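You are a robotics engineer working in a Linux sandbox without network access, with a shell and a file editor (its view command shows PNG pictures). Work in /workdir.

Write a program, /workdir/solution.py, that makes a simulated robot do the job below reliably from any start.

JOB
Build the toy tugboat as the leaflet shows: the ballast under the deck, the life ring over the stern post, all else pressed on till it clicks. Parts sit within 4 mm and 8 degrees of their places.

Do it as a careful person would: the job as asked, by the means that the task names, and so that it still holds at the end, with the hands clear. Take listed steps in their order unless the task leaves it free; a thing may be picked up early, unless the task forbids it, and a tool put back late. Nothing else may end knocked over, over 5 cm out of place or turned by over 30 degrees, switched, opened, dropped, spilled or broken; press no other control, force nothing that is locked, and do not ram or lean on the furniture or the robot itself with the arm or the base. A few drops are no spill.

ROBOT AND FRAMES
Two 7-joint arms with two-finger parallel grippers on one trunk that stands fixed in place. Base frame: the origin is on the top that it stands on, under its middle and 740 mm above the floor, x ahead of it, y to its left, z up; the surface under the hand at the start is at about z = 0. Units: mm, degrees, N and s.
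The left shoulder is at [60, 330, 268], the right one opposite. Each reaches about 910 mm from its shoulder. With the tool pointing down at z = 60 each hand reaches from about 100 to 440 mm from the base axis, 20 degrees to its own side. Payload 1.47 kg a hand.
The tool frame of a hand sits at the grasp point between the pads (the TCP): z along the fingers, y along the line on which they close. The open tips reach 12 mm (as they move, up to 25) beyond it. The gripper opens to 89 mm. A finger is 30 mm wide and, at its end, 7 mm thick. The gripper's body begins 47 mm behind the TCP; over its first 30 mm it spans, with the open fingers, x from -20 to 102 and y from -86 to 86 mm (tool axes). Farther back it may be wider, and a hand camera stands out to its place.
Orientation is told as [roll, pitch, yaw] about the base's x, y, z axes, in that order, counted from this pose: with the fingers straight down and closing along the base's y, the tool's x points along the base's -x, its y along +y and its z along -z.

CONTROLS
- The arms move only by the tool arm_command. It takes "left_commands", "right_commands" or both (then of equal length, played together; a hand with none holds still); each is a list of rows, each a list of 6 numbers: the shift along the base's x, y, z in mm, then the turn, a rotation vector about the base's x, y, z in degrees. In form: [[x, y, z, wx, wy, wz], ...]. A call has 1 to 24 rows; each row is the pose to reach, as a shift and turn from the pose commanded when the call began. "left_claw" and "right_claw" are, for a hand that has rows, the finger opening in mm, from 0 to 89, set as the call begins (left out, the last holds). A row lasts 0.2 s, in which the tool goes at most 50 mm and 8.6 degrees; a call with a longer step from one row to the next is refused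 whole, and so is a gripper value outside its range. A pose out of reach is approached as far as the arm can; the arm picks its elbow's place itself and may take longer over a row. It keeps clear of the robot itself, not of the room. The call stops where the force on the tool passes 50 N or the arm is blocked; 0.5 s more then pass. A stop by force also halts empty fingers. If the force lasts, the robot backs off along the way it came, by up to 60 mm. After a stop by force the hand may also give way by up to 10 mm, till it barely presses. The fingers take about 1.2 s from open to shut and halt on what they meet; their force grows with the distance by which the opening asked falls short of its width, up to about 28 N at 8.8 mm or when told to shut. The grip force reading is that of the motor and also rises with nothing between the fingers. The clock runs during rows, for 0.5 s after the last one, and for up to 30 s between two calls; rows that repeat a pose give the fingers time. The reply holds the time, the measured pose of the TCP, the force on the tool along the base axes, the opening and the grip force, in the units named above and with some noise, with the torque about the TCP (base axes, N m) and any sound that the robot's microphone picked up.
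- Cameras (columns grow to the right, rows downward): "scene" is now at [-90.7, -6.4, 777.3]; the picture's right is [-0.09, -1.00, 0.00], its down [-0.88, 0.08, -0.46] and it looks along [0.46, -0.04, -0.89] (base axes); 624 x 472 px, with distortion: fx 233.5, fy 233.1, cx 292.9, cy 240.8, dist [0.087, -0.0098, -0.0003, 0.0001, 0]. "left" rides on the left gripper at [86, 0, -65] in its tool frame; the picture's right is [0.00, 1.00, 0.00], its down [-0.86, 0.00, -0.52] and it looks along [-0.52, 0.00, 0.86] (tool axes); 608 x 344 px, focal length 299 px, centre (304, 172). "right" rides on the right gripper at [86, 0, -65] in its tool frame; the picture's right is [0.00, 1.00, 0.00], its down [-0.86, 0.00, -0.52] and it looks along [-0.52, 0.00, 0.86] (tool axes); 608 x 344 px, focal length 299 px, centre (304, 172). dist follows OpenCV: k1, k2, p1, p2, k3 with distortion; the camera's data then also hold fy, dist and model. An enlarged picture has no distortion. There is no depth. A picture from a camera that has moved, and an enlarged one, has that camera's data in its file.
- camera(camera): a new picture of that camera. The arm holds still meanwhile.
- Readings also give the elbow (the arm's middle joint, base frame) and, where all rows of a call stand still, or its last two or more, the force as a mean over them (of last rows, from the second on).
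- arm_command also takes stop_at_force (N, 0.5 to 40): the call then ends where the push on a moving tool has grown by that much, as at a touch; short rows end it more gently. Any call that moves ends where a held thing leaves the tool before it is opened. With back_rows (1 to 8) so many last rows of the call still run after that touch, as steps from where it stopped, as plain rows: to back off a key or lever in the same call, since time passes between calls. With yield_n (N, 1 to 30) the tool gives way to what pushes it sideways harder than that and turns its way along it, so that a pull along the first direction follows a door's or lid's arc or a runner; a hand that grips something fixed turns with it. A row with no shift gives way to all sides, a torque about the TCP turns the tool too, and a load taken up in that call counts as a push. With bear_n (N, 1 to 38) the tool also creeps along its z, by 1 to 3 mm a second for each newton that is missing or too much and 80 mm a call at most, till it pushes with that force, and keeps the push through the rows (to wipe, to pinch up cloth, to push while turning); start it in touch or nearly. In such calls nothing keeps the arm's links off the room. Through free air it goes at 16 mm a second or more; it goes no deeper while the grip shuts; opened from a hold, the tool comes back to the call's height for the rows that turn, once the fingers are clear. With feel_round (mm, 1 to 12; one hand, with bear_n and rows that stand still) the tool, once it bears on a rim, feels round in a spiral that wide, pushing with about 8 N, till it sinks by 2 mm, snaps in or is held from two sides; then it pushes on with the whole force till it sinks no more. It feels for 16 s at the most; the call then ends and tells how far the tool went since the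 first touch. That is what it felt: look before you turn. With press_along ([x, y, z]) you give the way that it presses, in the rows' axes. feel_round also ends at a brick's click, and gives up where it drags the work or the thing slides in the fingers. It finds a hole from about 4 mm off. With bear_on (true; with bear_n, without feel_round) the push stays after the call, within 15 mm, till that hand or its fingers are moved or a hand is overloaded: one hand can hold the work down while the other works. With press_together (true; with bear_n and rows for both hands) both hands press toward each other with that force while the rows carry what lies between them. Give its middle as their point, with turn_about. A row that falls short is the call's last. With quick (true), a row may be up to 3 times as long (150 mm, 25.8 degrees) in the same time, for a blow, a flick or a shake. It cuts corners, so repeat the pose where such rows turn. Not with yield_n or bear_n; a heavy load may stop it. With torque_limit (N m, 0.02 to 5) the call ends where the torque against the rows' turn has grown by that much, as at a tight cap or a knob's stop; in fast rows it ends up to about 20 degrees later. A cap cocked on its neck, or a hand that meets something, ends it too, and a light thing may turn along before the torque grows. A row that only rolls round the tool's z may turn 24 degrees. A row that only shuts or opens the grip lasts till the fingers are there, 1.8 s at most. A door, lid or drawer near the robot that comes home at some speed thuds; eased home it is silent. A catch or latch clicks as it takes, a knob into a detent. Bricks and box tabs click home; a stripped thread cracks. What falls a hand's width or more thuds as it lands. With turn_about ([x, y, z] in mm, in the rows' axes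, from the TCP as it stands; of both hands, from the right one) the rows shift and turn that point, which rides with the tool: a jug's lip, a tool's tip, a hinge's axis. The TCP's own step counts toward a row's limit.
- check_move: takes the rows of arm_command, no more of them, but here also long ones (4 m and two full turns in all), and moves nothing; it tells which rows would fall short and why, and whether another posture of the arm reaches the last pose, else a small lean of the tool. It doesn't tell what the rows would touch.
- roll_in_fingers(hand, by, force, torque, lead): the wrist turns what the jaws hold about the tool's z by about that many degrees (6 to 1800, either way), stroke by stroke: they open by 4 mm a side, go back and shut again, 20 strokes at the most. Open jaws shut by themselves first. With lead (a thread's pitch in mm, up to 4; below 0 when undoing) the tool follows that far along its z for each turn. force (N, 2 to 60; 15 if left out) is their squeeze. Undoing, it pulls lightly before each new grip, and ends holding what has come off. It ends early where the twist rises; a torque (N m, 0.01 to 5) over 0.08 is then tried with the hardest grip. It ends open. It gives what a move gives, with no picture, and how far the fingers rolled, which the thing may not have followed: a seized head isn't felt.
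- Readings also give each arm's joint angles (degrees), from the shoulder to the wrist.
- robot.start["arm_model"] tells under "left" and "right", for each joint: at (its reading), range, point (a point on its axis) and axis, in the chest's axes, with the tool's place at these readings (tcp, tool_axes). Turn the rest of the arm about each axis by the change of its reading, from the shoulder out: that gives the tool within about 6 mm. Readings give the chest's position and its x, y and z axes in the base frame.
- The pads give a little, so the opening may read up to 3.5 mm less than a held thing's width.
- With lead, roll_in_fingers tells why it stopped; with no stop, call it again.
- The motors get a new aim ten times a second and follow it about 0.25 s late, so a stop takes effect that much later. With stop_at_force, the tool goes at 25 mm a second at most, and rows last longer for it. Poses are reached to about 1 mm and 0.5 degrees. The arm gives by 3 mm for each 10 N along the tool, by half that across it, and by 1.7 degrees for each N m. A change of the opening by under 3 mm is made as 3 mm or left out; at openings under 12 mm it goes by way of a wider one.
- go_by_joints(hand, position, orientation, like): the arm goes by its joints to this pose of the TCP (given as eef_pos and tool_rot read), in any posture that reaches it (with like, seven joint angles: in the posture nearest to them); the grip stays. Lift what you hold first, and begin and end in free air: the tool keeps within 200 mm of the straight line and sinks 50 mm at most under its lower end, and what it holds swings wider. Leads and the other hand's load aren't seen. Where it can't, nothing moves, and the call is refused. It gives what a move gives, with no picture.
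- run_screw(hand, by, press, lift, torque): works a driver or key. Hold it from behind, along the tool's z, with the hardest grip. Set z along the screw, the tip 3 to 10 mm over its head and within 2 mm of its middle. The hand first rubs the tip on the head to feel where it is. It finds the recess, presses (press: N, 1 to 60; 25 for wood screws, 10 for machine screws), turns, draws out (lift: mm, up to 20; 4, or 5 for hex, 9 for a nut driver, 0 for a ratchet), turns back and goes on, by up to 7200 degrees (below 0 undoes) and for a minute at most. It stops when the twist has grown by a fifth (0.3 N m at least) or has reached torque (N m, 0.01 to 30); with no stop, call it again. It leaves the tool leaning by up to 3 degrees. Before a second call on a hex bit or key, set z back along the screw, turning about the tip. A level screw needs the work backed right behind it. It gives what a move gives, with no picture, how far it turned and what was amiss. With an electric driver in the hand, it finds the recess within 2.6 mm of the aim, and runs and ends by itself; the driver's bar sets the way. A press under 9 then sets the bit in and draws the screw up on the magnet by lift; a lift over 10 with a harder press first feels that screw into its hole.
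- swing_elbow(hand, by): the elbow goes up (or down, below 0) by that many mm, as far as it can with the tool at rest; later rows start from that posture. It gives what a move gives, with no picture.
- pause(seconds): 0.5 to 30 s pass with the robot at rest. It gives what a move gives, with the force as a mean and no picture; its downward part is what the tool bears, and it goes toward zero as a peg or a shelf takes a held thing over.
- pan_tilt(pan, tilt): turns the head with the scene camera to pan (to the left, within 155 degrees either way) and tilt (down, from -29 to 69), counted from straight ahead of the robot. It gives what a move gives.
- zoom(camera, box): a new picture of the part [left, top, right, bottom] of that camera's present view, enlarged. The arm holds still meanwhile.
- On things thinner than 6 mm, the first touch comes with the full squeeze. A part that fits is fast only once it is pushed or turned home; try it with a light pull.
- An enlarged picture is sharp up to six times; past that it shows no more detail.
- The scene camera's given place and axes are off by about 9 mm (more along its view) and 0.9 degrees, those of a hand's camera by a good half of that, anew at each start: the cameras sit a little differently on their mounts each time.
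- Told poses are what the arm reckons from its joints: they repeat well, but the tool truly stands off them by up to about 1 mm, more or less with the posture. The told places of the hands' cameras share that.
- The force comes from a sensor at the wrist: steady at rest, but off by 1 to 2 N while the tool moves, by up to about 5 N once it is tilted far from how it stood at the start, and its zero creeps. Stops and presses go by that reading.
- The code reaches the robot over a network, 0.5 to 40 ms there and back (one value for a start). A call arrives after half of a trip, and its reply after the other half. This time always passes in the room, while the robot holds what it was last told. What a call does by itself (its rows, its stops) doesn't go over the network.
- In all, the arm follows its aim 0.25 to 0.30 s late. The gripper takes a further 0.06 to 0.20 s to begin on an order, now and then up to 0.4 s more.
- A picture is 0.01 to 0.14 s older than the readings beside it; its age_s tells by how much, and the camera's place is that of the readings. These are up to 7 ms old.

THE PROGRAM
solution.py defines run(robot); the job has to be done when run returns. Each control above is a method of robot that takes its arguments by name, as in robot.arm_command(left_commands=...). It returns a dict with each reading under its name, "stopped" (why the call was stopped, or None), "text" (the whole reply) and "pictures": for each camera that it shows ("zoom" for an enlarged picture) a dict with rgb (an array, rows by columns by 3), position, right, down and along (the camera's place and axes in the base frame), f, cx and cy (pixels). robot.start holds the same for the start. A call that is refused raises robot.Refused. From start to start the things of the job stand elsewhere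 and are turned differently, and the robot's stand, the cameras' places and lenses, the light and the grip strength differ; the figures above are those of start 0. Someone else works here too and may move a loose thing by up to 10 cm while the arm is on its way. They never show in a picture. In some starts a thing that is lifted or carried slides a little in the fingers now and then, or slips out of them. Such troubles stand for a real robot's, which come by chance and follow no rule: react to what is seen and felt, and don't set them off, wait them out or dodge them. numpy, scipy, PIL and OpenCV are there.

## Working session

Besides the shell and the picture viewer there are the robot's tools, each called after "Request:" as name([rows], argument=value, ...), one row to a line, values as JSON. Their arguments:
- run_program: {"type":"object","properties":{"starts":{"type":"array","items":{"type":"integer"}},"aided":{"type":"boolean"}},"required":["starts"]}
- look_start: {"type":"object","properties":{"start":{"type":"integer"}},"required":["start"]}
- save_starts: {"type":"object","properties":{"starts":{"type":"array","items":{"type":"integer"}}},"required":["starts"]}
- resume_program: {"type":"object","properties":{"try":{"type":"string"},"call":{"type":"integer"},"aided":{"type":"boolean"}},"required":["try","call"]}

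Start 0 reads:
clock: 0.0
left_eef_pos: [457.8, -65.1, 252.4]
left_tool_rot: [0.0, 0.0, 0.0]
left_force: [0.0, 0.0, 0.0]
left_torque: [0.0, 0.0, 0.0]
left_finger_gap: 88.7
left_grasp_force: 0.1
left_joint angles: [40.4, 16.9, 5.2, 91.4, -1.6, 71.7, -134.1]
left_elbow: [160.0, 239.1, 533.0]
right_eef_pos: [75.6, -730.0, 321.1]
right_tool_rot: [0.1, 0.0, 0.0]
right_force: [0.0, 0.0, 0.0]
right_torque: [0.0, 0.0, 0.0]
right_finger_gap: 88.7
right_grasp_force: 0.0
right_joint angles: [-85.2, -15.3, -2.2, 117.4, -0.6, 77.9, 92.8]
right_elbow: [56.0, -304.0, 565.1]
chest position: [0.1, -0.0, 268.1]
chest axes: [[1.0, 0.0, 0.0], [0.0, 1.0, 0.0], [0.0, 0.0, 1.0]]
head pan, tilt: [-5.3, 62.5]
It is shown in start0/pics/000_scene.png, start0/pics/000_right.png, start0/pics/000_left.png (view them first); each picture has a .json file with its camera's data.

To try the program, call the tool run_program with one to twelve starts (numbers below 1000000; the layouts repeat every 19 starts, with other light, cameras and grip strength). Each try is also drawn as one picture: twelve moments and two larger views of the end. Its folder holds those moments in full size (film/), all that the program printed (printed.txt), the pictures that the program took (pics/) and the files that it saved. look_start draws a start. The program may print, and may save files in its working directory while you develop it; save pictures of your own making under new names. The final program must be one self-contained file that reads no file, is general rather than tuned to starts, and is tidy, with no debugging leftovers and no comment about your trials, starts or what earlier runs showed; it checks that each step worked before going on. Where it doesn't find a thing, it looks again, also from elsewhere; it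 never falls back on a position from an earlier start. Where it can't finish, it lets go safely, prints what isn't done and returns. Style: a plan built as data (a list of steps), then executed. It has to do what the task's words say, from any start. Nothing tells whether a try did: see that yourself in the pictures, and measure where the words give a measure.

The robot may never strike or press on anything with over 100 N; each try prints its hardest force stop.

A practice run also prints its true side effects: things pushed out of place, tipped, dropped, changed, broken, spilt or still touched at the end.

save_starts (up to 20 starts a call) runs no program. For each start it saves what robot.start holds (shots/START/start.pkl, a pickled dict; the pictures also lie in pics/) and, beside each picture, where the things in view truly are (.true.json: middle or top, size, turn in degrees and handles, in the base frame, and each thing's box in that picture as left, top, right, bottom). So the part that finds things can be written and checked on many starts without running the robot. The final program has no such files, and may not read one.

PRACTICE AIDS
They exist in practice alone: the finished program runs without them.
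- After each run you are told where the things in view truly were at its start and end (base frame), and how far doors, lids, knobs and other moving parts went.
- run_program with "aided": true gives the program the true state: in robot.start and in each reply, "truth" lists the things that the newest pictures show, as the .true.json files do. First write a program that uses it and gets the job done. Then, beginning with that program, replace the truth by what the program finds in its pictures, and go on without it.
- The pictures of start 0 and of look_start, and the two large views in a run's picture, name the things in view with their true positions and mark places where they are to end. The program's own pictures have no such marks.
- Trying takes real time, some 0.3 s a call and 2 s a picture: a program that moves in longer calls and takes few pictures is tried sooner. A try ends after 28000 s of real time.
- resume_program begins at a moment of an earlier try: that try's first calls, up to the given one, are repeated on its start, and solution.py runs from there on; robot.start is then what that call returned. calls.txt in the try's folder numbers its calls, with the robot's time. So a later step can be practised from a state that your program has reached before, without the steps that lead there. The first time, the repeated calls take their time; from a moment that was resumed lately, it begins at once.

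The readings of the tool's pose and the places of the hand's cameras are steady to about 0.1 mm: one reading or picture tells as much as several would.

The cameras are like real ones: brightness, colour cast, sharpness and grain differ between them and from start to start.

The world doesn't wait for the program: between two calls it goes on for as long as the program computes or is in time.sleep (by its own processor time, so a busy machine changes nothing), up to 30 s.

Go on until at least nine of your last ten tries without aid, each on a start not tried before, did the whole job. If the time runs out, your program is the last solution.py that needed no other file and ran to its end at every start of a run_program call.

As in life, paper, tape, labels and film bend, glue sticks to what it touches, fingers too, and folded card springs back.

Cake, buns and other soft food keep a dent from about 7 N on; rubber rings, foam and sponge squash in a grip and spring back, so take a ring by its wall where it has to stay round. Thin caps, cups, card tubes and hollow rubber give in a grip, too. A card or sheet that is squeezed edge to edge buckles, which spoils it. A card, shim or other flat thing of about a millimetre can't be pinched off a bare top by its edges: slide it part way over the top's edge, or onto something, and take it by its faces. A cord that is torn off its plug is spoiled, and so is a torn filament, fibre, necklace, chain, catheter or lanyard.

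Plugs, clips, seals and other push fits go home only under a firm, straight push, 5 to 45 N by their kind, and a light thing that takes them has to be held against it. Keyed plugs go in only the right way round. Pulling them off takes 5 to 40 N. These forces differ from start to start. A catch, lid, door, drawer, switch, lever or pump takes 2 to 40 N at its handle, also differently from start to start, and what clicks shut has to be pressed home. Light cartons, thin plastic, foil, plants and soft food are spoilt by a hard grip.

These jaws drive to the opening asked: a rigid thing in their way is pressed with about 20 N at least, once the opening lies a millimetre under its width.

```bash
cd /workdir; ls -laR . | head -50; nproc; free -g; python3 -c "import cv2, numpy, scipy; print(cv2.__version__, numpy.__version__, scipy.__version__)"; pip list 2>/dev/null
```

```text
.:
total 16
drwxr-xr-x  4 agent agent 4096 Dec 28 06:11 .
drwxr-xr-x 22 root  root  4096 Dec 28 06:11 ..
drwxr-xr-x  2 agent agent 4096 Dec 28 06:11 pics
drwxr-xr-x  3 agent agent 4096 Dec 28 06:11 start0

./pics:
total 8
drwxr-xr-x 2 agent agent 4096 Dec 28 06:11 .
drwxr-xr-x 4 agent agent 4096 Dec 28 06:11 ..

./start0:
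total 12
drwxr-xr-x 3 agent agent 4096 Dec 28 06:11 .
drwxr-xr-x 4 agent agent 4096 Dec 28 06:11 ..
drwxr-xr-x 2 agent agent 4096 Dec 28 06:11 pics

./start0/pics:
total 1116
drwxr-xr-x 2 agent agent   4096 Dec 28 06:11 .
drwxr-xr-x 3 agent agent   4096 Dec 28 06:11 ..
-rw-r--r-- 1 agent agent    192 Jan  1  1970 000_left.json
-rw-r--r-- 1 agent agent 382106 Jan  1  1970 000_left.png
-rw-r--r-- 1 agent agent    193 Jan  1  1970 000_right.json
-rw-r--r-- 1 agent agent 315753 Jan  1  1970 000_right.png
-rw-r--r-- 1 agent agent    273 Jan  1  1970 000_scene.json
-rw-r--r-- 1 agent agent 413818 Jan  1  1970 000_scene.png
2
               total        used        free      shared  buff/cache   available
Mem:               3           0           3           0           0           3
Swap:              0           0           0
4.12.0 2.3.5 1.16.1
```

View /workdir/start0/pics/000_scene.png

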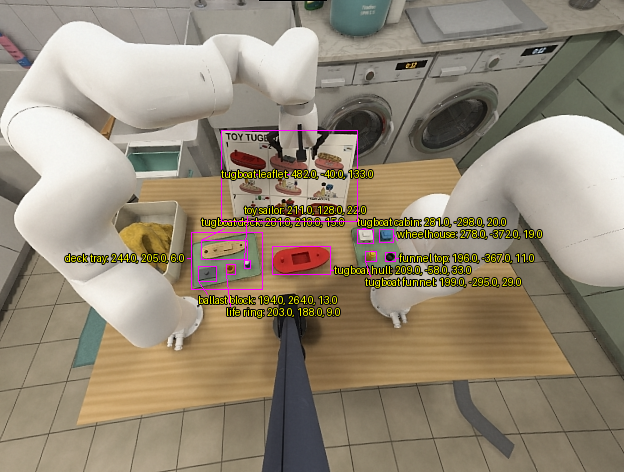

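View /workdir/start0/pics/000_left.png

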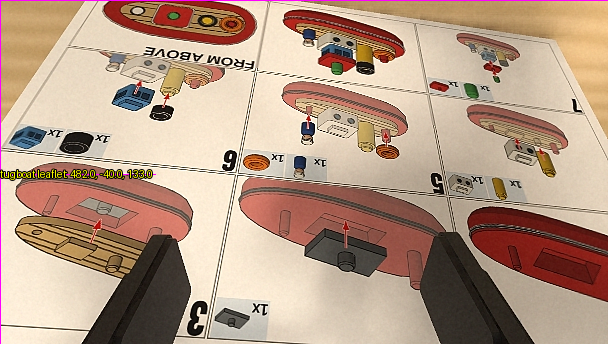

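View /workdir/start0/pics/000_right.png

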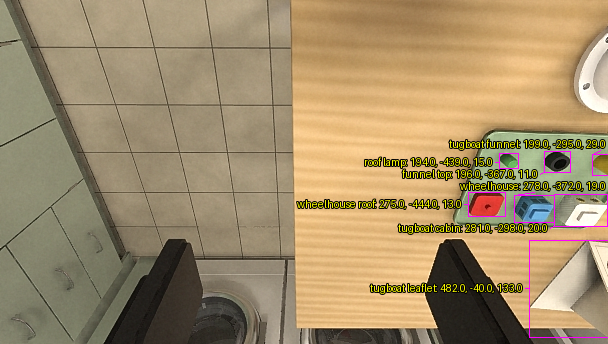

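Request:
save_starts(starts=[0,1,2,3,4,5,6,7,8,9,10,11,12,13,14,15,16,17,18])

```text
shots/0: start.pkl, pics/000_scene.true.json, pics/000_right.true.json, pics/000_left.true.json
shots/1: start.pkl, pics/000_scene.true.json, pics/000_right.true.json, pics/000_left.true.json
shots/2: start.pkl, pics/000_scene.true.json, pics/000_right.true.json, pics/000_left.true.json
shots/3: start.pkl, pics/000_scene.true.json, pics/000_right.true.json, pics/000_left.true.json
shots/4: start.pkl, pics/000_scene.true.json, pics/000_right.true.json, pics/000_left.true.json
shots/5: start.pkl, pics/000_scene.true.json, pics/000_right.true.json, pics/000_left.true.json
shots/6: start.pkl, pics/000_scene.true.json, pics/000_right.true.json, pics/000_left.true.json
shots/7: start.pkl, pics/000_scene.true.json, pics/000_right.true.json, pics/000_left.true.json
shots/8: start.pkl, pics/000_scene.true.json, pics/000_right.true.json, pics/000_left.true.json
shots/9: start.pkl, pics/000_scene.true.json, pics/000_right.true.json, pics/000_left.true.json
shots/10: start.pkl, pics/000_scene.true.json, pics/000_right.true.json, pics/000_left.true.json
shots/11: start.pkl, pics/000_scene.true.json, pics/000_right.true.json, pics/000_left.true.json
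shots/12: start.pkl, pics/000_scene.true.json, pics/000_right.true.json, pics/000_left.true.json
shots/13: start.pkl, pics/000_scene.true.json, pics/000_right.true.json, pics/000_left.true.json
shots/14: start.pkl, pics/000_scene.true.json, pics/000_right.true.json, pics/000_left.true.json
shots/15: start.pkl, pics/000_scene.true.json, pics/000_right.true.json, pics/000_left.true.json
shots/16: start.pkl, pics/000_scene.true.json, pics/000_right.true.json, pics/000_left.true.json
shots/17: start.pkl, pics/000_scene.true.json, pics/000_right.true.json, pics/000_left.true.json
shots/18: start.pkl, pics/000_scene.true.json, pics/000_right.true.json, pics/000_left.true.json
```

```bash
cd /workdir; cat start0/pics/*.json; echo; ls shots/0 shots/0/pics; cat shots/0/pics/*scene.true.json
```

```text
{"position": [372.2, -64.9, 316.5], "right": [-0.0004, 1.0, 0.0001], "down": [0.8551, 0.0003, 0.5186], "along": [0.5186, 0.0003, -0.8551], "f": 298.6, "cx": 304.0, "cy": 172.0, "age_s": 0.037}{"position": [-11.4, -730.3, 385.4], "right": [-0.0006, 1.0, 0.0003], "down": [0.8552, 0.0004, 0.5183], "along": [0.5183, 0.0006, -0.8552], "f": 298.6, "cx": 304.0, "cy": 172.0, "age_s": 0.046}{"position": [-90.7, -6.4, 777.3], "right": [-0.0918, -0.9958, 0.0], "down": [-0.8835, 0.0814, -0.4613], "along": [0.4594, -0.0423, -0.8872], "f": 233.5, "cx": 292.9, "cy": 240.8, "fy": 233.1, "dist": [0.087, -0.0098, -0.0003, 0.0001, 0], "model": "radial", "age_s": 0.055}
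shots/0:
pics
start.pkl

shots/0/pics:
000_left.json
000_left.png
000_left.true.json
000_right.json
000_right.png
000_right.true.json
000_scene.json
000_scene.png
000_scene.true.json
{"time_s": 0.0, "things": [{"name": "tugboat hull", "centre": [209.0, -58.0, 33.0], "size": [196.0, 84.0, 66.0], "yaw": -85.0, "tilt": 0, "foot_top_z": [0.0, 66.0], "box": [272, 246, 330, 274]}, {"name": "ballast block", "centre": [194.0, 264.0, 13.0], "size": [58.0, 38.0, 18.0], "yaw": -83.0, "tilt": 0, "foot_top_z": [4.0, 23.0], "box": [198, 266, 216, 281]}, {"name": "life ring", "centre": [203.0, 188.0, 9.0], "size": [32.0, 30.0, 10.0], "yaw": -83.0, "tilt": 0, "foot_top_z": [4.0, 14.0], "box": [226, 264, 235, 274]}, {"name": "tugboat deck", "centre": [281.0, 210.0, 15.0], "size": [162.0, 54.0, 21.0], "yaw": -83.0, "tilt": 0, "foot_top_z": [4.0, 25.0], "box": [201, 240, 247, 259]}, {"name": "tugboat cabin", "centre": [281.0, -298.0, 20.0], "size": [48.0, 42.0, 32.0], "yaw": -92.0, "tilt": 0, "foot_top_z": [4.0, 36.0], "box": [357, 229, 373, 243]}, {"name": "wheelhouse", "centre": [278.0, -372.0, 19.0], "size": [36.0, 34.0, 30.0], "yaw": -92.0, "tilt": 0, "foot_top_z": [4.0, 34.0], "box": [379, 229, 393, 242]}, {"name": "wheelhouse roof", "centre": [275.0, -444.0, 13.0], "size": [44.0, 40.0, 18.0], "yaw": -92.0, "tilt": 0, "foot_top_z": [4.0, 22.0]}, {"name": "roof lamp", "centre": [194.0, -439.0, 15.0], "size": [16.0, 16.0, 22.0], "yaw": -92.0, "tilt": 0, "foot_top_z": [4.0, 26.0]}, {"name": "tugboat funnel", "centre": [199.0, -295.0, 29.0], "size": [24.0, 24.0, 49.0], "yaw": -92.0, "tilt": 0, "foot_top_z": [4.0, 53.0], "box": [365, 251, 376, 261]}, {"name": "funnel top", "centre": [196.0, -367.0, 11.0], "size": [26.0, 25.0, 14.0], "yaw": -92.0, "tilt": 0, "foot_top_z": [4.0, 18.0], "box":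 [385, 252, 395, 261]}, {"name": "toy sailor", "centre": [211.0, 128.0, 22.0], "size": [18.0, 18.0, 36.0], "yaw": -83.0, "tilt": 0, "foot_top_z": [4.0, 40.0], "box": [244, 260, 250, 268]}, {"name": "tugboat leaflet", "centre": [482.0, -40.0, 133.0], "size": [420.0, 193.0, 265.0], "yaw": -98.0, "tilt": 0, "foot_top_z": [0.0, 265.0], "box": [221, 130, 357, 221]}, {"name": "deck tray", "centre": [244.0, 205.0, 6.0], "size": [230.0, 170.0, 11.0], "yaw": -83.0, "tilt": 0, "foot_top_z": [0.0, 11.0], "box": [191, 232, 262, 289]}]}
```

```bash
cd /workdir; cat > show.py <<'E'
import pickle,json,numpy as np,cv2
s=pickle.load(open('shots/0/start.pkl','rb'))
for k,v in s.items():
    if k=='pictures':
        for c,p in v.items(): print(c,{a:(b if a!='rgb' else b.shape) for a,b in p.items()})
    else: print(k,':',v)
for i in range(19):
    s=pickle.load(open(f'shots/{i}/start.pkl','rb'))
    T={}
    for c in ['scene','left','right']:
        for t in json.load(open(f'shots/{i}/pics/000_{c}.true.json'))['things']: T[t['name']]=t
    print(i,s['left_eef_pos'],s['right_eef_pos'],s['head pan, tilt'],s['pictures']['scene']['position'],s['chest position'])
    for n,t in T.items(): print('    ',n,t['centre'],t['size'],t['yaw'])
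E
python3 show.py
```

```text
stopped : None
text : clock: 0.0
left_eef_pos: [457.8, -65.1, 252.4]
left_tool_rot: [0.0, 0.0, 0.0]
left_force: [0.0, 0.0, 0.0]
left_torque: [0.0, 0.0, 0.0]
left_finger_gap: 88.7
left_grasp_force: 0.1
left_joint angles: [40.4, 16.9, 5.2, 91.4, -1.6, 71.7, -134.1]
left_elbow: [160.0, 239.1, 533.0]
right_eef_pos: [75.6, -730.0, 321.1]
right_tool_rot: [0.1, 0.0, 0.0]
right_force: [0.0, 0.0, 0.0]
right_torque: [0.0, 0.0, 0.0]
right_finger_gap: 88.7
right_grasp_force: 0.0
right_joint angles: [-85.2, -15.3, -2.2, 117.4, -0.6, 77.9, 92.8]
right_elbow: [56.0, -304.0, 565.1]
chest position: [0.1, -0.0, 268.1]
chest axes: [[1.0, 0.0, 0.0], [0.0, 1.0, 0.0], [0.0, 0.0, 1.0]]
head pan, tilt: [-5.3, 62.5]
clock : 0.0
left_eef_pos : [457.8, -65.1, 252.4]
left_tool_rot : [0.0, 0.0, 0.0]
left_force : [0.0, 0.0, 0.0]
left_torque : [0.0, 0.0, 0.0]
left_finger_gap : 88.7
left_grasp_force : 0.1
left_joint angles : [40.4, 16.9, 5.2, 91.4, -1.6, 71.7, -134.1]
left_elbow : [160.0, 239.1, 533.0]
right_eef_pos : [75.6, -730.0, 321.1]
right_tool_rot : [0.1, 0.0, 0.0]
right_force : [0.0, 0.0, 0.0]
right_torque : [0.0, 0.0, 0.0]
right_finger_gap : 88.7
right_grasp_force : 0.0
right_joint angles : [-85.2, -15.3, -2.2, 117.4, -0.6, 77.9, 92.8]
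right_elbow : [56.0, -304.0, 565.1]
chest position : [0.1, -0.0, 268.1]
chest axes : [[1.0, 0.0, 0.0], [0.0, 1.0, 0.0], [0.0, 0.0, 1.0]]
head pan, tilt : [-5.3, 62.5]
scene {'position': array([-90.7,  -6.4, 777.3]), 'right': array([-0.0918, -0.9958,  0.    ]), 'down': array([-0.8835,  0.0814, -0.4613]), 'along': array([ 0.4594, -0.0423, -0.8872]), 'f': 233.5, 'cx': 292.9, 'cy': 240.8, 'fy': 233.1, 'dist': array([ 0.087 , -0.0098, -0.0003,  0.0001,  0.    ]), 'model': 'radial', 'age_s': 0.055, 'rgb': (472, 624, 3)}
right {'position': array([ -11.4, -730.3,  385.4]), 'right': array([-6.e-04,  1.e+00,  3.e-04]), 'down': array([8.552e-01, 4.000e-04, 5.183e-01]), 'along': array([ 5.183e-01,  6.000e-04, -8.552e-01]), 'f': 298.6, 'cx': 304.0, 'cy': 172.0, 'age_s': 0.046, 'rgb': (344, 608, 3)}
left {'position': array([372.2, -64.9, 316.5]), 'right': array([-4.e-04,  1.e+00,  1.e-04]), 'down': array([8.551e-01, 3.000e-04, 5.186e-01]), 'along': array([ 5.186e-01,  3.000e-04, -8.551e-01]), 'f': 298.6, 'cx': 304.0, 'cy': 172.0, 'age_s': 0.037, 'rgb': (344, 608, 3)}
arm_model : {'left': {'at': [40.35, 16.94, 5.24, 91.41, -1.64, 71.74, -134.15], 'range': [[-175.0, 175.0], [-116.0, 118.0], [-175.0, 175.0], [-3.0, 181.0], [-175.0, 175.0], [-95.0, 178.0], [-175.0, 175.0]], 'point': [[60.0, 330.0, 0.0], [60.0, 330.0, 0.0], [125.1, 274.7, 280.3], [160.1, 238.7, 265.1], [405.0, -10.7, 231.3], [405.0, -10.7, 231.3], [457.9, -65.2, 134.3]], 'axis': [[0.0, 0.0, -1.0], [0.6475, 0.7621, 0.0], [-0.222, 0.1886, -0.9566], [0.7114, 0.7023, -0.0266], [-0.6611, 0.6816, 0.3135], [0.7179, 0.6961, 0.0005], [-0.0003, -0.0005, 1.0]], 'slides': [False, False, False, False, False, False, False], 'tcp': [457.9, -65.1, -15.5], 'tool_axes': [[-1.0, 0.0005, -0.0003], [0.0005, 1.0, 0.0005], [0.0003, 0.0005, -1.0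]]}, 'right': {'at': [-85.18, -15.27, -2.24, 117.44, -0.59, 77.89, 92.8], 'range': [[-175.0, 175.0], [-116.0, 118.0], [-175.0, 175.0], [-3.0, 181.0], [-175.0, 175.0], [-95.0, 178.0], [-175.0, 175.0]], 'point': [[60.0, -330.0, 0.0], [60.0, -330.0, 0.0], [53.5, -253.1, 282.7], [55.7, -303.7, 296.5], [72.0, -654.5, 300.0], [72.0, -654.5, 300.0], [75.7, -730.3, 202.9]], 'axis': [[0.0, 0.0, 1.0], [0.9965, 0.084, 0.0], [-0.0221, 0.2625, 0.9647], [0.9989, 0.0463, 0.0103], [0.0475, -0.9763, -0.211], [0.9988, 0.0485, 0.0002], [0.0002, 0.0012, -1.0]], 'slides': [False, False, False, False, False, False, False], 'tcp': [75.7, -730.1, 53.1], 'tool_axes': [[-1.0, 0.0003, -0.0002], [0.0003, 1.0, 0.0012], [0.0002, 0.0012, -1.0]]}}
0 [457.8, -65.1, 252.4] [75.6, -730.0, 321.1] [-5.3, 62.5] [-90.7  -6.4 777.3] [0.1, -0.0, 268.1]
     tugboat hull [209.0, -58.0, 33.0] [196.0, 84.0, 66.0] -85.0
     ballast block [194.0, 264.0, 13.0] [58.0, 38.0, 18.0] -83.0
     life ring [203.0, 188.0, 9.0] [32.0, 30.0, 10.0] -83.0
     tugboat deck [281.0, 210.0, 15.0] [162.0, 54.0, 21.0] -83.0
     tugboat cabin [281.0, -298.0, 20.0] [48.0, 42.0, 32.0] -92.0
     wheelhouse [278.0, -372.0, 19.0] [36.0, 34.0, 30.0] -92.0
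     wheelhouse roof [275.0, -444.0, 13.0] [44.0, 40.0, 18.0] -92.0
     roof lamp [194.0, -439.0, 15.0] [16.0, 16.0, 22.0] -92.0
     tugboat funnel [199.0, -295.0, 29.0] [24.0, 24.0, 49.0] -92.0
     funnel top [196.0, -367.0, 11.0] [26.0, 25.0, 14.0] -92.0
     toy sailor [211.0, 128.0, 22.0] [18.0, 18.0, 36.0] -83.0
     tugboat leaflet [482.0, -40.0, 133.0] [420.0, 193.0, 265.0] -98.0
     deck tray [244.0, 205.0, 6.0] [230.0, 170.0, 11.0] -83.0Traceback (most recent call last):
  File "/workdir/show.py", line 12, in <module>
    print(i,s['left_eef_pos'],s['right_eef_pos'],s['head pan, tilt'],s['pictures']['scene']['position'],s['chest position'])
                                                 ~^^^^^^^^^^^^^^^^^^
KeyError: 'head pan, tilt'
```

```bash
cd /workdir; sed -i "s/s\['head pan, tilt'\]/s.get('head pan, tilt')/; s/s\['chest position'\]/s.get('chest position')/" show.py; python3 show.py | tail -n +42
```

```text
scene {'position': array([-90.7,  -6.4, 777.3]), 'right': array([-0.0918, -0.9958,  0.    ]), 'down': array([-0.8835,  0.0814, -0.4613]), 'along': array([ 0.4594, -0.0423, -0.8872]), 'f': 233.5, 'cx': 292.9, 'cy': 240.8, 'fy': 233.1, 'dist': array([ 0.087 , -0.0098, -0.0003,  0.0001,  0.    ]), 'model': 'radial', 'age_s': 0.055, 'rgb': (472, 624, 3)}
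right {'position': array([ -11.4, -730.3,  385.4]), 'right': array([-6.e-04,  1.e+00,  3.e-04]), 'down': array([8.552e-01, 4.000e-04, 5.183e-01]), 'along': array([ 5.183e-01,  6.000e-04, -8.552e-01]), 'f': 298.6, 'cx': 304.0, 'cy': 172.0, 'age_s': 0.046, 'rgb': (344, 608, 3)}
left {'position': array([372.2, -64.9, 316.5]), 'right': array([-4.e-04,  1.e+00,  1.e-04]), 'down': array([8.551e-01, 3.000e-04, 5.186e-01]), 'along': array([ 5.186e-01,  3.000e-04, -8.551e-01]), 'f': 298.6, 'cx': 304.0, 'cy': 172.0, 'age_s': 0.037, 'rgb': (344, 608, 3)}
arm_model : {'left': {'at': [40.35, 16.94, 5.24, 91.41, -1.64, 71.74, -134.15], 'range': [[-175.0, 175.0], [-116.0, 118.0], [-175.0, 175.0], [-3.0, 181.0], [-175.0, 175.0], [-95.0, 178.0], [-175.0, 175.0]], 'point': [[60.0, 330.0, 0.0], [60.0, 330.0, 0.0], [125.1, 274.7, 280.3], [160.1, 238.7, 265.1], [405.0, -10.7, 231.3], [405.0, -10.7, 231.3], [457.9, -65.2, 134.3]], 'axis': [[0.0, 0.0, -1.0], [0.6475, 0.7621, 0.0], [-0.222, 0.1886, -0.9566], [0.7114, 0.7023, -0.0266], [-0.6611, 0.6816, 0.3135], [0.7179, 0.6961, 0.0005], [-0.0003, -0.0005, 1.0]], 'slides': [False, False, False, False, False, False, False], 'tcp': [457.9, -65.1, -15.5], 'tool_axes': [[-1.0, 0.0005, -0.0003], [0.0005, 1.0, 0.0005], [0.0003, 0.0005, -1.0]]}, 'right': {'at': [-85.18, -15.27, -2.24, 117.44, -0.59, 77.89, 92.8], 'range': [[-175.0, 175.0], [-116.0, 118.0], [-175.0, 175.0], [-3.0, 181.0], [-175.0, 175.0], [-95.0, 178.0], [-175.0, 175.0]], 'point': [[60.0, -330.0, 0.0], [60.0, -330.0, 0.0], [53.5, -253.1, 282.7], [55.7, -303.7, 296.5], [72.0, -654.5, 300.0], [72.0, -654.5, 300.0], [75.7, -730.3, 202.9]], 'axis': [[0.0, 0.0, 1.0], [0.9965, 0.084, 0.0], [-0.0221, 0.2625, 0.9647], [0.9989, 0.0463, 0.0103], [0.0475, -0.9763, -0.211], [0.9988, 0.0485, 0.0002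], [0.0002, 0.0012, -1.0]], 'slides': [False, False, False, False, False, False, False], 'tcp': [75.7, -730.1, 53.1], 'tool_axes': [[-1.0, 0.0003, -0.0002], [0.0003, 1.0, 0.0012], [0.0002, 0.0012, -1.0]]}}
0 [457.8, -65.1, 252.4] [75.6, -730.0, 321.1] [-5.3, 62.5] [-90.7  -6.4 777.3] [0.1, -0.0, 268.1]
     tugboat hull [209.0, -58.0, 33.0] [196.0, 84.0, 66.0] -85.0
     ballast block [194.0, 264.0, 13.0] [58.0, 38.0, 18.0] -83.0
     life ring [203.0, 188.0, 9.0] [32.0, 30.0, 10.0] -83.0
     tugboat deck [281.0, 210.0, 15.0] [162.0, 54.0, 21.0] -83.0
     tugboat cabin [281.0, -298.0, 20.0] [48.0, 42.0, 32.0] -92.0
     wheelhouse [278.0, -372.0, 19.0] [36.0, 34.0, 30.0] -92.0
     wheelhouse roof [275.0, -444.0, 13.0] [44.0, 40.0, 18.0] -92.0
     roof lamp [194.0, -439.0, 15.0] [16.0, 16.0, 22.0] -92.0
     tugboat funnel [199.0, -295.0, 29.0] [24.0, 24.0, 49.0] -92.0
     funnel top [196.0, -367.0, 11.0] [26.0, 25.0, 14.0] -92.0
     toy sailor [211.0, 128.0, 22.0] [18.0, 18.0, 36.0] -83.0
     tugboat leaflet [482.0, -40.0, 133.0] [420.0, 193.0, 265.0] -98.0
     deck tray [244.0, 205.0, 6.0] [230.0, 170.0, 11.0] -83.0
1 [422.7, 481.9, 319.3] [462.5, -20.3, 294.7] None [ 542.2 1073.4  317.6] [-0.1, 0.0, 268.1]
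     tugboat hull [384.0, 196.0, 33.0] [196.0, 84.0, 66.0] -94.0
     ballast block [626.0, 474.0, 13.0] [58.0, 38.0, 18.0] -135.0
     life ring [572.0, 420.0, 9.0] [32.0, 30.0, 10.0] -135.0
     tugboat deck [637.0, 372.0, 15.0] [162.0, 54.0, 21.0] -135.0
     tugboat cabin [283.0, 4.0, 20.0] [48.0, 42.0, 32.0] -137.0
     wheelhouse [229.0, -46.0, 19.0] [36.0, 34.0, 30.0] -137.0
     wheelhouse roof [176.0, -95.0, 13.0] [44.0, 40.0, 18.0] -137.0
     roof lamp [121.0, -34.0, 15.0] [16.0, 16.0, 22.0] -137.0
     tugboat funnel [227.0, 64.0, 29.0] [24.0, 24.0, 49.0] -137.0
     funnel top [174.0, 15.0, 11.0] [26.0, 25.0, 14.0] -137.0
     toy sailor [529.0, 377.0, 22.0] [18.0, 18.0, 36.0] -135.0
     tugboat leaflet [593.0, 62.0, 133.0] [420.0, 193.0, 265.0] -134.0
     deck tray [610.0, 398.0, 6.0] [230.0, 170.0, 11.0] -135.0
     cabin tray [203.0, -16.0, 6.0] [230.0, 170.0, 11.0] -137.0
2 [462.1, 18.7, 280.4] [403.6, -344.1, 310.2] None [ -14.2   46.3 1004.3] [0.1, -0.1, 267.9]
     tugboat hull [194.0, -60.0, 33.0] [196.0, 84.0, 66.0] 7.0
     ballast block [205.0, 312.0, 13.0] [58.0, 38.0, 18.0] -92.0
     life ring [203.0, 235.0, 9.0] [32.0, 30.0, 10.0] -92.0
     tugboat deck [283.0, 245.0, 15.0] [162.0, 54.0, 21.0] -92.0
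     tugboat cabin [283.0, -198.0, 20.0] [48.0, 42.0, 32.0] -97.0
     wheelhouse [274.0, -271.0, 19.0] [36.0, 34.0, 30.0] -97.0
     wheelhouse roof [266.0, -343.0, 13.0] [44.0, 40.0, 18.0] -97.0
     roof lamp [184.0, -331.0, 15.0] [16.0, 16.0, 22.0] -97.0
     tugboat funnel [201.0, -188.0, 29.0] [24.0, 24.0, 49.0] -97.0
     funnel top [193.0, -259.0, 11.0] [26.0, 25.0, 14.0] -97.0
     toy sailor [201.0, 175.0, 22.0] [18.0, 18.0, 36.0] -92.0
     tugboat leaflet [496.0, 70.0, 133.0] [420.0, 193.0, 265.0] -92.0
     cabin tray [235.0, -264.0, 6.0] [230.0, 170.0, 11.0] -97.0
     deck tray [245.0, 245.0, 6.0] [230.0, 170.0, 11.0] -92.0
3 [461.9, -33.1, 231.1] [69.3, -730.2, 360.7] [-12.0, 64.8] [-95.1 -13.8 774.6] [0.2, -0.1, 268.1]
     tugboat hull [229.0, -81.0, 33.0] [196.0, 84.0, 66.0] 96.0
     ballast block [211.0, 270.0, 13.0] [58.0, 38.0, 18.0] -91.0
     life ring [209.0, 193.0, 9.0] [32.0, 30.0, 10.0] -91.0
     tugboat deck [289.0, 204.0, 15.0] [162.0, 54.0, 21.0] -91.0
     tugboat cabin [294.0, -306.0, 20.0] [48.0, 42.0, 32.0] -93.0
     wheelhouse [289.0, -380.0, 19.0] [36.0, 34.0, 30.0] -93.0
     wheelhouse roof [285.0, -452.0, 13.0] [44.0, 40.0, 18.0] -93.0
     roof lamp [203.0, -445.0, 15.0] [16.0, 16.0, 22.0] -93.0
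     tugboat funnel [212.0, -301.0, 29.0] [24.0, 24.0, 49.0] -93.0
     funnel top [208.0, -373.0, 11.0] [26.0, 25.0, 14.0] -93.0
     toy sailor [208.0, 133.0, 22.0] [18.0, 18.0, 36.0] -91.0
     tugboat leaflet [494.0, -55.0, 133.0] [420.0, 193.0, 265.0] -90.0
     deck tray [251.0, 204.0, 6.0] [230.0, 170.0, 11.0] -91.0
4 [387.8, -56.4, 299.3] [67.8, -730.7, 275.3] None [-188.1  278.   960.7] [0.0, 0.2, 268.0]
     tugboat hull [196.0, -100.0, 33.0] [196.0, 84.0, 66.0] -83.0
     life ring [202.0, 191.0, 9.0] [32.0, 30.0, 10.0] -84.0
     tugboat deck [280.0, 212.0, 15.0] [162.0, 54.0, 21.0] -84.0
     tugboat cabin [268.0, -277.0, 20.0] [48.0, 42.0, 32.0] -84.0
     wheelhouse [275.0, -350.0, 19.0] [36.0, 34.0, 30.0] -84.0
     wheelhouse roof [282.0, -422.0, 13.0] [44.0, 40.0, 18.0] -84.0
     roof lamp [200.0, -428.0, 15.0] [16.0, 16.0, 22.0] -84.0
     tugboat funnel [186.0, -285.0, 29.0] [24.0, 24.0, 49.0] -84.0
     funnel top [193.0, -357.0, 11.0] [26.0, 25.0, 14.0] -84.0
     toy sailor [208.0, 132.0, 22.0] [18.0, 18.0, 36.0] -84.0
     tugboat leaflet [484.0, -76.0, 133.0] [420.0, 193.0, 265.0] -93.0
     deck tray [243.0, 208.0, 6.0] [230.0, 170.0, 11.0] -84.0
     cabin tray [235.0, -352.0, 6.0] [230.0, 170.0, 11.0] -84.0
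5 [401.0, 398.0, 340.1] [462.2, -27.8, 347.4] None [  58.2  283.3 1002.5] [0.1, -0.1, 268.0]
     tugboat hull [305.0, 139.0, 33.0] [196.0, 84.0, 66.0] 116.0
     ballast block [601.0, 454.0, 13.0] [58.0, 38.0, 18.0] -131.0
     life ring [551.0, 396.0, 9.0] [32.0, 30.0, 10.0] -131.0
     tugboat deck [619.0, 353.0, 15.0] [162.0, 54.0, 21.0] -131.0
     tugboat cabin [263.0, -6.0, 20.0] [48.0, 42.0, 32.0] -135.0
     wheelhouse [211.0, -58.0, 19.0] [36.0, 34.0, 30.0] -135.0
     wheelhouse roof [160.0, -109.0, 13.0] [44.0, 40.0, 18.0] -135.0
     roof lamp [103.0, -49.0, 15.0] [16.0, 16.0, 22.0] -135.0
     tugboat funnel [205.0, 52.0, 29.0] [24.0, 24.0, 49.0] -135.0
     funnel top [154.0, 1.0, 11.0] [26.0, 25.0, 14.0] -135.0
     toy sailor [511.0, 351.0, 22.0] [18.0, 18.0, 36.0] -131.0
     tugboat leaflet [608.0, 79.0, 133.0] [420.0, 193.0, 265.0] -131.0
     deck tray [590.0, 377.0, 6.0] [230.0, 170.0, 11.0] -131.0
     cabin tray [184.0, -28.0, 6.0] [230.0, 170.0, 11.0] -135.0
6 [390.0, -35.0, 302.5] [81.8, -730.0, 306.0] None [ -512.3 -1310.2   480.8] [0.1, -0.1, 267.9]
     tugboat hull [231.0, -72.0, 33.0] [196.0, 84.0, 66.0] 122.0
     ballast block [206.0, 275.0, 13.0] [58.0, 38.0, 18.0] -88.0
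     life ring [209.0, 198.0, 9.0] [32.0, 30.0, 10.0] -88.0
     tugboat deck [288.0, 214.0, 15.0] [162.0, 54.0, 21.0] -88.0
     tugboat cabin [285.0, -293.0, 20.0] [48.0, 42.0, 32.0] -96.0
     wheelhouse [277.0, -367.0, 19.0] [36.0, 34.0, 30.0] -96.0
     wheelhouse roof [270.0, -438.0, 13.0] [44.0, 40.0, 18.0] -96.0
     roof lamp [189.0, -428.0, 15.0] [16.0, 16.0, 22.0] -96.0
     tugboat funnel [203.0, -285.0, 29.0] [24.0, 24.0, 49.0] -96.0
     funnel top [196.0, -357.0, 11.0] [26.0, 25.0, 14.0] -96.0
     toy sailor [211.0, 138.0, 22.0] [18.0, 18.0, 36.0] -88.0
     tugboat leaflet [503.0, -145.0, 133.0] [420.0, 193.0, 265.0] -93.0
     deck tray [251.0, 212.0, 6.0] [230.0, 170.0, 11.0] -88.0
7 [463.3, 6.2, 278.8] [377.4, -386.4, 357.8] [-12.1, 62.1] [-91.3 -14.8 777.8] [-0.0, 0.0, 268.0]
     tugboat hull [267.0, -94.0, 33.0] [196.0, 84.0, 66.0] -173.0
     ballast block [259.0, 285.0, 13.0] [58.0, 38.0, 18.0] -98.0
     life ring [249.0, 209.0, 9.0] [32.0, 30.0, 10.0] -98.0
     tugboat deck [330.0, 210.0, 15.0] [162.0, 54.0, 21.0] -98.0
     tugboat cabin [331.0, -268.0, 20.0] [48.0, 42.0, 32.0] -89.0
     wheelhouse [332.0, -342.0, 19.0] [36.0, 34.0, 30.0] -89.0
     wheelhouse roof [333.0, -414.0, 13.0] [44.0, 40.0, 18.0] -89.0
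     tugboat funnel [249.0, -268.0, 29.0] [24.0, 24.0, 49.0] -89.0
     toy sailor [240.0, 149.0, 22.0] [18.0, 18.0, 36.0] -98.0
     tugboat leaflet [532.0, -163.0, 133.0] [420.0, 193.0, 265.0] -90.0
     cabin tray [292.0, -340.0, 6.0] [230.0, 170.0, 11.0] -89.0
     deck tray [292.0, 215.0, 6.0] [230.0, 170.0, 11.0] -98.0
8 [462.6, -18.9, 324.7] [437.5, -468.7, 279.6] None [ -39.2   27.  1028.8] [-0.1, 0.1, 267.9]
     tugboat hull [258.0, -112.0, 33.0] [196.0, 84.0, 66.0] 1.0
     ballast block [258.0, 285.0, 13.0] [58.0, 38.0, 18.0] -87.0
     life ring [262.0, 208.0, 9.0] [32.0, 30.0, 10.0] -87.0
     tugboat deck [341.0, 225.0, 15.0] [162.0, 54.0, 21.0] -87.0
     tugboat cabin [339.0, -269.0, 20.0] [48.0, 42.0, 32.0] -89.0
     wheelhouse [341.0, -343.0, 19.0] [36.0, 34.0, 30.0] -89.0
     wheelhouse roof [342.0, -415.0, 13.0] [44.0, 40.0, 18.0] -89.0
     tugboat funnel [257.0, -271.0, 29.0] [24.0, 24.0, 49.0] -89.0
     funnel top [259.0, -343.0, 11.0] [26.0, 25.0, 14.0] -89.0
     toy sailor [266.0, 148.0, 22.0] [18.0, 18.0, 36.0] -87.0
     tugboat leaflet [509.0, -152.0, 133.0] [420.0, 193.0, 265.0] -91.0
     cabin tray [301.0, -342.0, 6.0] [230.0, 170.0, 11.0] -89.0
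     deck tray [304.0, 222.0, 6.0] [230.0, 170.0, 11.0] -87.0
9 [462.1, -28.5, 317.6] [68.3, -730.0, 269.8] [-7.0, 59.3] [-86.6  -9.  781.4] [0.1, -0.1, 268.0]
     tugboat hull [217.0, -81.0, 33.0] [196.0, 84.0, 66.0] 76.0
     ballast block [202.0, 268.0, 13.0] [58.0, 38.0, 18.0] -93.0
     life ring [198.0, 191.0, 9.0] [32.0, 30.0, 10.0] -93.0
     tugboat deck [278.0, 200.0, 15.0] [162.0, 54.0, 21.0] -93.0
     tugboat cabin [290.0, -318.0, 20.0] [48.0, 42.0, 32.0] -90.0
     wheelhouse [290.0, -392.0, 19.0] [36.0, 34.0, 30.0] -90.0
     wheelhouse roof [290.0, -464.0, 13.0] [44.0, 40.0, 18.0] -90.0
     roof lamp [208.0, -462.0, 15.0] [16.0, 16.0, 22.0] -90.0
     tugboat funnel [208.0, -318.0, 29.0] [24.0, 24.0, 49.0] -90.0
     funnel top [208.0, -390.0, 11.0] [26.0, 25.0, 14.0] -90.0
     toy sailor [195.0, 131.0, 22.0] [18.0, 18.0, 36.0] -93.0
     tugboat leaflet [475.0, -162.0, 133.0] [420.0, 193.0, 265.0] -95.0
     deck tray [240.0, 201.0, 6.0] [230.0, 170.0, 11.0] -93.0
10 [384.9, -68.9, 356.8] [68.5, -730.5, 350.1] None [ -656.  -1675.9   645.3] [0.0, 0.1, 268.0]
     ballast block [208.0, 233.0, 13.0] [58.0, 38.0, 18.0] -91.0
     life ring [207.0, 156.0, 9.0] [32.0, 30.0, 10.0] -91.0
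     tugboat deck [287.0, 168.0, 15.0] [162.0, 54.0, 21.0] -91.0
     tugboat cabin [255.0, -275.0, 20.0] [48.0, 42.0, 32.0] -80.0
     wheelhouse [268.0, -348.0, 19.0] [36.0, 34.0, 30.0] -80.0
     wheelhouse roof [281.0, -419.0, 13.0] [44.0, 40.0, 18.0] -80.0
     roof lamp [200.0, -431.0, 15.0] [16.0, 16.0, 22.0] -80.0
     tugboat funnel [175.0, -289.0, 29.0] [24.0, 24.0, 49.0] -80.0
     funnel top [187.0, -360.0, 11.0] [26.0, 25.0, 14.0] -80.0
     toy sailor [206.0, 96.0, 22.0] [18.0, 18.0, 36.0] -91.0
     tugboat leaflet [474.0, -239.0, 133.0] [420.0, 193.0, 265.0] -89.0
     deck tray [249.0, 167.0, 6.0] [230.0, 170.0, 11.0] -91.0
11 [383.0, 513.8, 337.5] [461.3, 42.9, 343.8] None [ 127.4  314.5 1046.8] [-0.1, -0.1, 268.1]
     tugboat hull [393.0, 206.0, 33.0] [196.0, 84.0, 66.0] -140.0
     ballast block [625.0, 466.0, 13.0] [58.0, 38.0, 18.0] -143.0
     life ring [563.0, 419.0, 9.0] [32.0, 30.0, 10.0] -143.0
     tugboat deck [622.0, 364.0, 15.0] [162.0, 54.0, 21.0] -143.0
     tugboat cabin [263.0, -6.0, 20.0] [48.0, 42.0, 32.0] -135.0
     wheelhouse [211.0, -58.0, 19.0] [36.0, 34.0, 30.0] -135.0
     wheelhouse roof [160.0, -109.0, 13.0] [44.0, 40.0, 18.0] -135.0
     roof lamp [103.0, -50.0, 15.0] [16.0, 16.0, 22.0] -135.0
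     tugboat funnel [205.0, 52.0, 29.0] [24.0, 24.0, 49.0] -135.0
     funnel top [154.0, 1.0, 11.0] [26.0, 25.0, 14.0] -135.0
     toy sailor [516.0, 383.0, 22.0] [18.0, 18.0, 36.0] -143.0
     tugboat leaflet [592.0, 43.0, 133.0] [420.0, 193.0, 265.0] -131.0
     deck tray [598.0, 393.0, 6.0] [230.0, 170.0, 11.0] -143.0
     cabin tray [184.0, -28.0, 6.0] [230.0, 170.0, 11.0] -135.0
12 [384.6, 422.5, 332.9] [545.2, 8.9, 261.8] None [-507.7 -145.2  970.4] [-0.0, -0.2, 268.1]
     tugboat hull [363.0, 228.0, 33.0] [196.0, 84.0, 66.0] 63.0
     ballast block [621.0, 477.0, 13.0] [58.0, 38.0, 18.0] -134.0
     life ring [567.0, 421.0, 9.0] [32.0, 30.0, 10.0] -134.0
     tugboat deck [633.0, 375.0, 15.0] [162.0, 54.0, 21.0] -134.0
     tugboat cabin [266.0, -4.0, 20.0] [48.0, 42.0, 32.0] -133.0
     wheelhouse [215.0, -58.0, 19.0] [36.0, 34.0, 30.0] -133.0
     wheelhouse roof [166.0, -110.0, 13.0] [44.0, 40.0, 18.0] -133.0
     roof lamp [108.0, -53.0, 15.0] [16.0, 16.0, 22.0] -133.0
     tugboat funnel [206.0, 52.0, 29.0] [24.0, 24.0, 49.0] -133.0
     funnel top [157.0, 0.0, 11.0] [26.0, 25.0, 14.0] -133.0
     toy sailor [525.0, 378.0, 22.0] [18.0, 18.0, 36.0] -134.0
     tugboat leaflet [590.0, 42.0, 133.0] [420.0, 193.0, 265.0] -133.0
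     deck tray [605.0, 401.0, 6.0] [230.0, 170.0, 11.0] -134.0
     cabin tray [188.0, -29.0, 6.0] [230.0, 170.0, 11.0] -133.0
13 [447.6, 421.6, 304.8] [462.8, -5.5, 316.0] None [ 71.3 269.9 994.9] [-0.1, -0.1, 268.1]
     tugboat hull [349.0, 188.0, 33.0] [196.0, 84.0, 66.0] -173.0
     ballast block [578.0, 421.0, 13.0] [58.0, 38.0, 18.0] -137.0
     life ring [523.0, 368.0, 9.0] [32.0, 30.0, 10.0] -137.0
     tugboat deck [587.0, 319.0, 15.0] [162.0, 54.0, 21.0] -137.0
     tugboat cabin [267.0, 4.0, 20.0] [48.0, 42.0, 32.0] -132.0
     wheelhouse [218.0, -51.0, 19.0] [36.0, 34.0, 30.0] -132.0
     wheelhouse roof [170.0, -105.0, 13.0] [44.0, 40.0, 18.0] -132.0
     roof lamp [110.0, -49.0, 15.0] [16.0, 16.0, 22.0] -132.0
     tugboat funnel [206.0, 58.0, 29.0] [24.0, 24.0, 49.0] -132.0
     funnel top [158.0, 5.0, 11.0] [26.0, 25.0, 14.0] -132.0
     toy sailor [479.0, 326.0, 22.0] [18.0, 18.0, 36.0] -137.0
     tugboat leaflet [554.0, 8.0, 133.0] [420.0, 193.0, 265.0] -143.0
     deck tray [560.0, 345.0, 6.0] [230.0, 170.0, 11.0] -137.0
     cabin tray [189.0, -23.0, 6.0] [230.0, 170.0, 11.0] -132.0
14 [389.6, -39.9, 280.8] [452.0, -456.7, 316.6] [-1.2, 64.6] [-93.4  -1.5 774.9] [0.0, -0.1, 267.9]
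     tugboat hull [183.0, -85.0, 33.0] [196.0, 84.0, 66.0] -168.0
     ballast block [208.0, 277.0, 13.0] [58.0, 38.0, 18.0] -91.0
     life ring [206.0, 200.0, 9.0] [32.0, 30.0, 10.0] -91.0
     tugboat deck [286.0, 211.0, 15.0] [162.0, 54.0, 21.0] -91.0
     tugboat cabin [256.0, -260.0, 20.0] [48.0, 42.0, 32.0] -83.0
     wheelhouse [265.0, -334.0, 19.0] [36.0, 34.0, 30.0] -83.0
     tugboat funnel [174.0, -271.0, 29.0] [24.0, 24.0, 49.0] -83.0
     funnel top [184.0, -342.0, 11.0] [26.0, 25.0, 14.0] -83.0
     toy sailor [205.0, 140.0, 22.0] [18.0, 18.0, 36.0] -91.0
     tugboat leaflet [504.0, -67.0, 133.0] [420.0, 193.0, 265.0] -91.0
     deck tray [248.0, 211.0, 6.0] [230.0, 170.0, 11.0] -91.0
     cabin tray [225.0, -337.0, 6.0] [230.0, 170.0, 11.0] -83.0
15 [99.0, 728.8, 297.1] [462.8, 3.2, 348.7] None [  43.7 1176.5  348.7] [0.0, -0.0, 267.9]
     tugboat hull [245.0, 212.0, 33.0] [196.0, 84.0, 66.0] -145.0
     ballast block [245.0, 502.0, 13.0] [58.0, 38.0, 18.0] -85.0
     life ring [251.0, 426.0, 9.0] [32.0, 30.0, 10.0] -85.0
     tugboat deck [330.0, 445.0, 15.0] [162.0, 54.0, 21.0] -85.0
     tugboat cabin [335.0, -70.0, 20.0] [48.0, 42.0, 32.0] -92.0
     wheelhouse [333.0, -144.0, 19.0] [36.0, 34.0, 30.0] -92.0
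     wheelhouse roof [331.0, -216.0, 13.0] [44.0, 40.0, 18.0] -92.0
     roof lamp [249.0, -212.0, 15.0] [16.0, 16.0, 22.0] -92.0
     tugboat funnel [253.0, -68.0, 29.0] [24.0, 24.0, 49.0] -92.0
     funnel top [251.0, -140.0, 11.0] [26.0, 25.0, 14.0] -92.0
     toy sailor [256.0, 366.0, 22.0] [18.0, 18.0, 36.0] -85.0
     tugboat leaflet [536.0, 214.0, 133.0] [420.0, 193.0, 265.0] -93.0Traceback (most recent call last):
  File "/workdir/show.py", line 13, in <module>
    for n,t in T.items(): print('    ',n,t['centre'],t['size'],t['yaw'])
                                                     ~^^^^^^^^
KeyError: 'size'
```

```bash
cd /workdir; python3 -c "
import cv2,numpy as np
for k in range(0,19,6):
    ims=[cv2.imread(f'shots/{i}/pics/000_scene.png') for i in range(k,min(k+6,19))]
    print([i.shape for i in ims])
    ims=[cv2.resize(i,(624,472)) for i in ims]
    while len(ims)<6: ims.append(ims[0]*0)
    cv2.imwrite(f'pics/m{k}.png',np.vstack([np.hstack(ims[:3]),np.hstack(ims[3:])]))
"
```

```text
[(472, 624, 3), (472, 624, 3), (472, 624, 3), (472, 624, 3), (472, 624, 3), (472, 624, 3)]
[(472, 624, 3), (472, 624, 3), (472, 624, 3), (472, 624, 3), (472, 624, 3), (472, 624, 3)]
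[(472, 624, 3), (472, 624, 3), (472, 624, 3), (472, 624, 3), (472, 624, 3), (472, 624, 3)]
[(472, 624, 3)]
```

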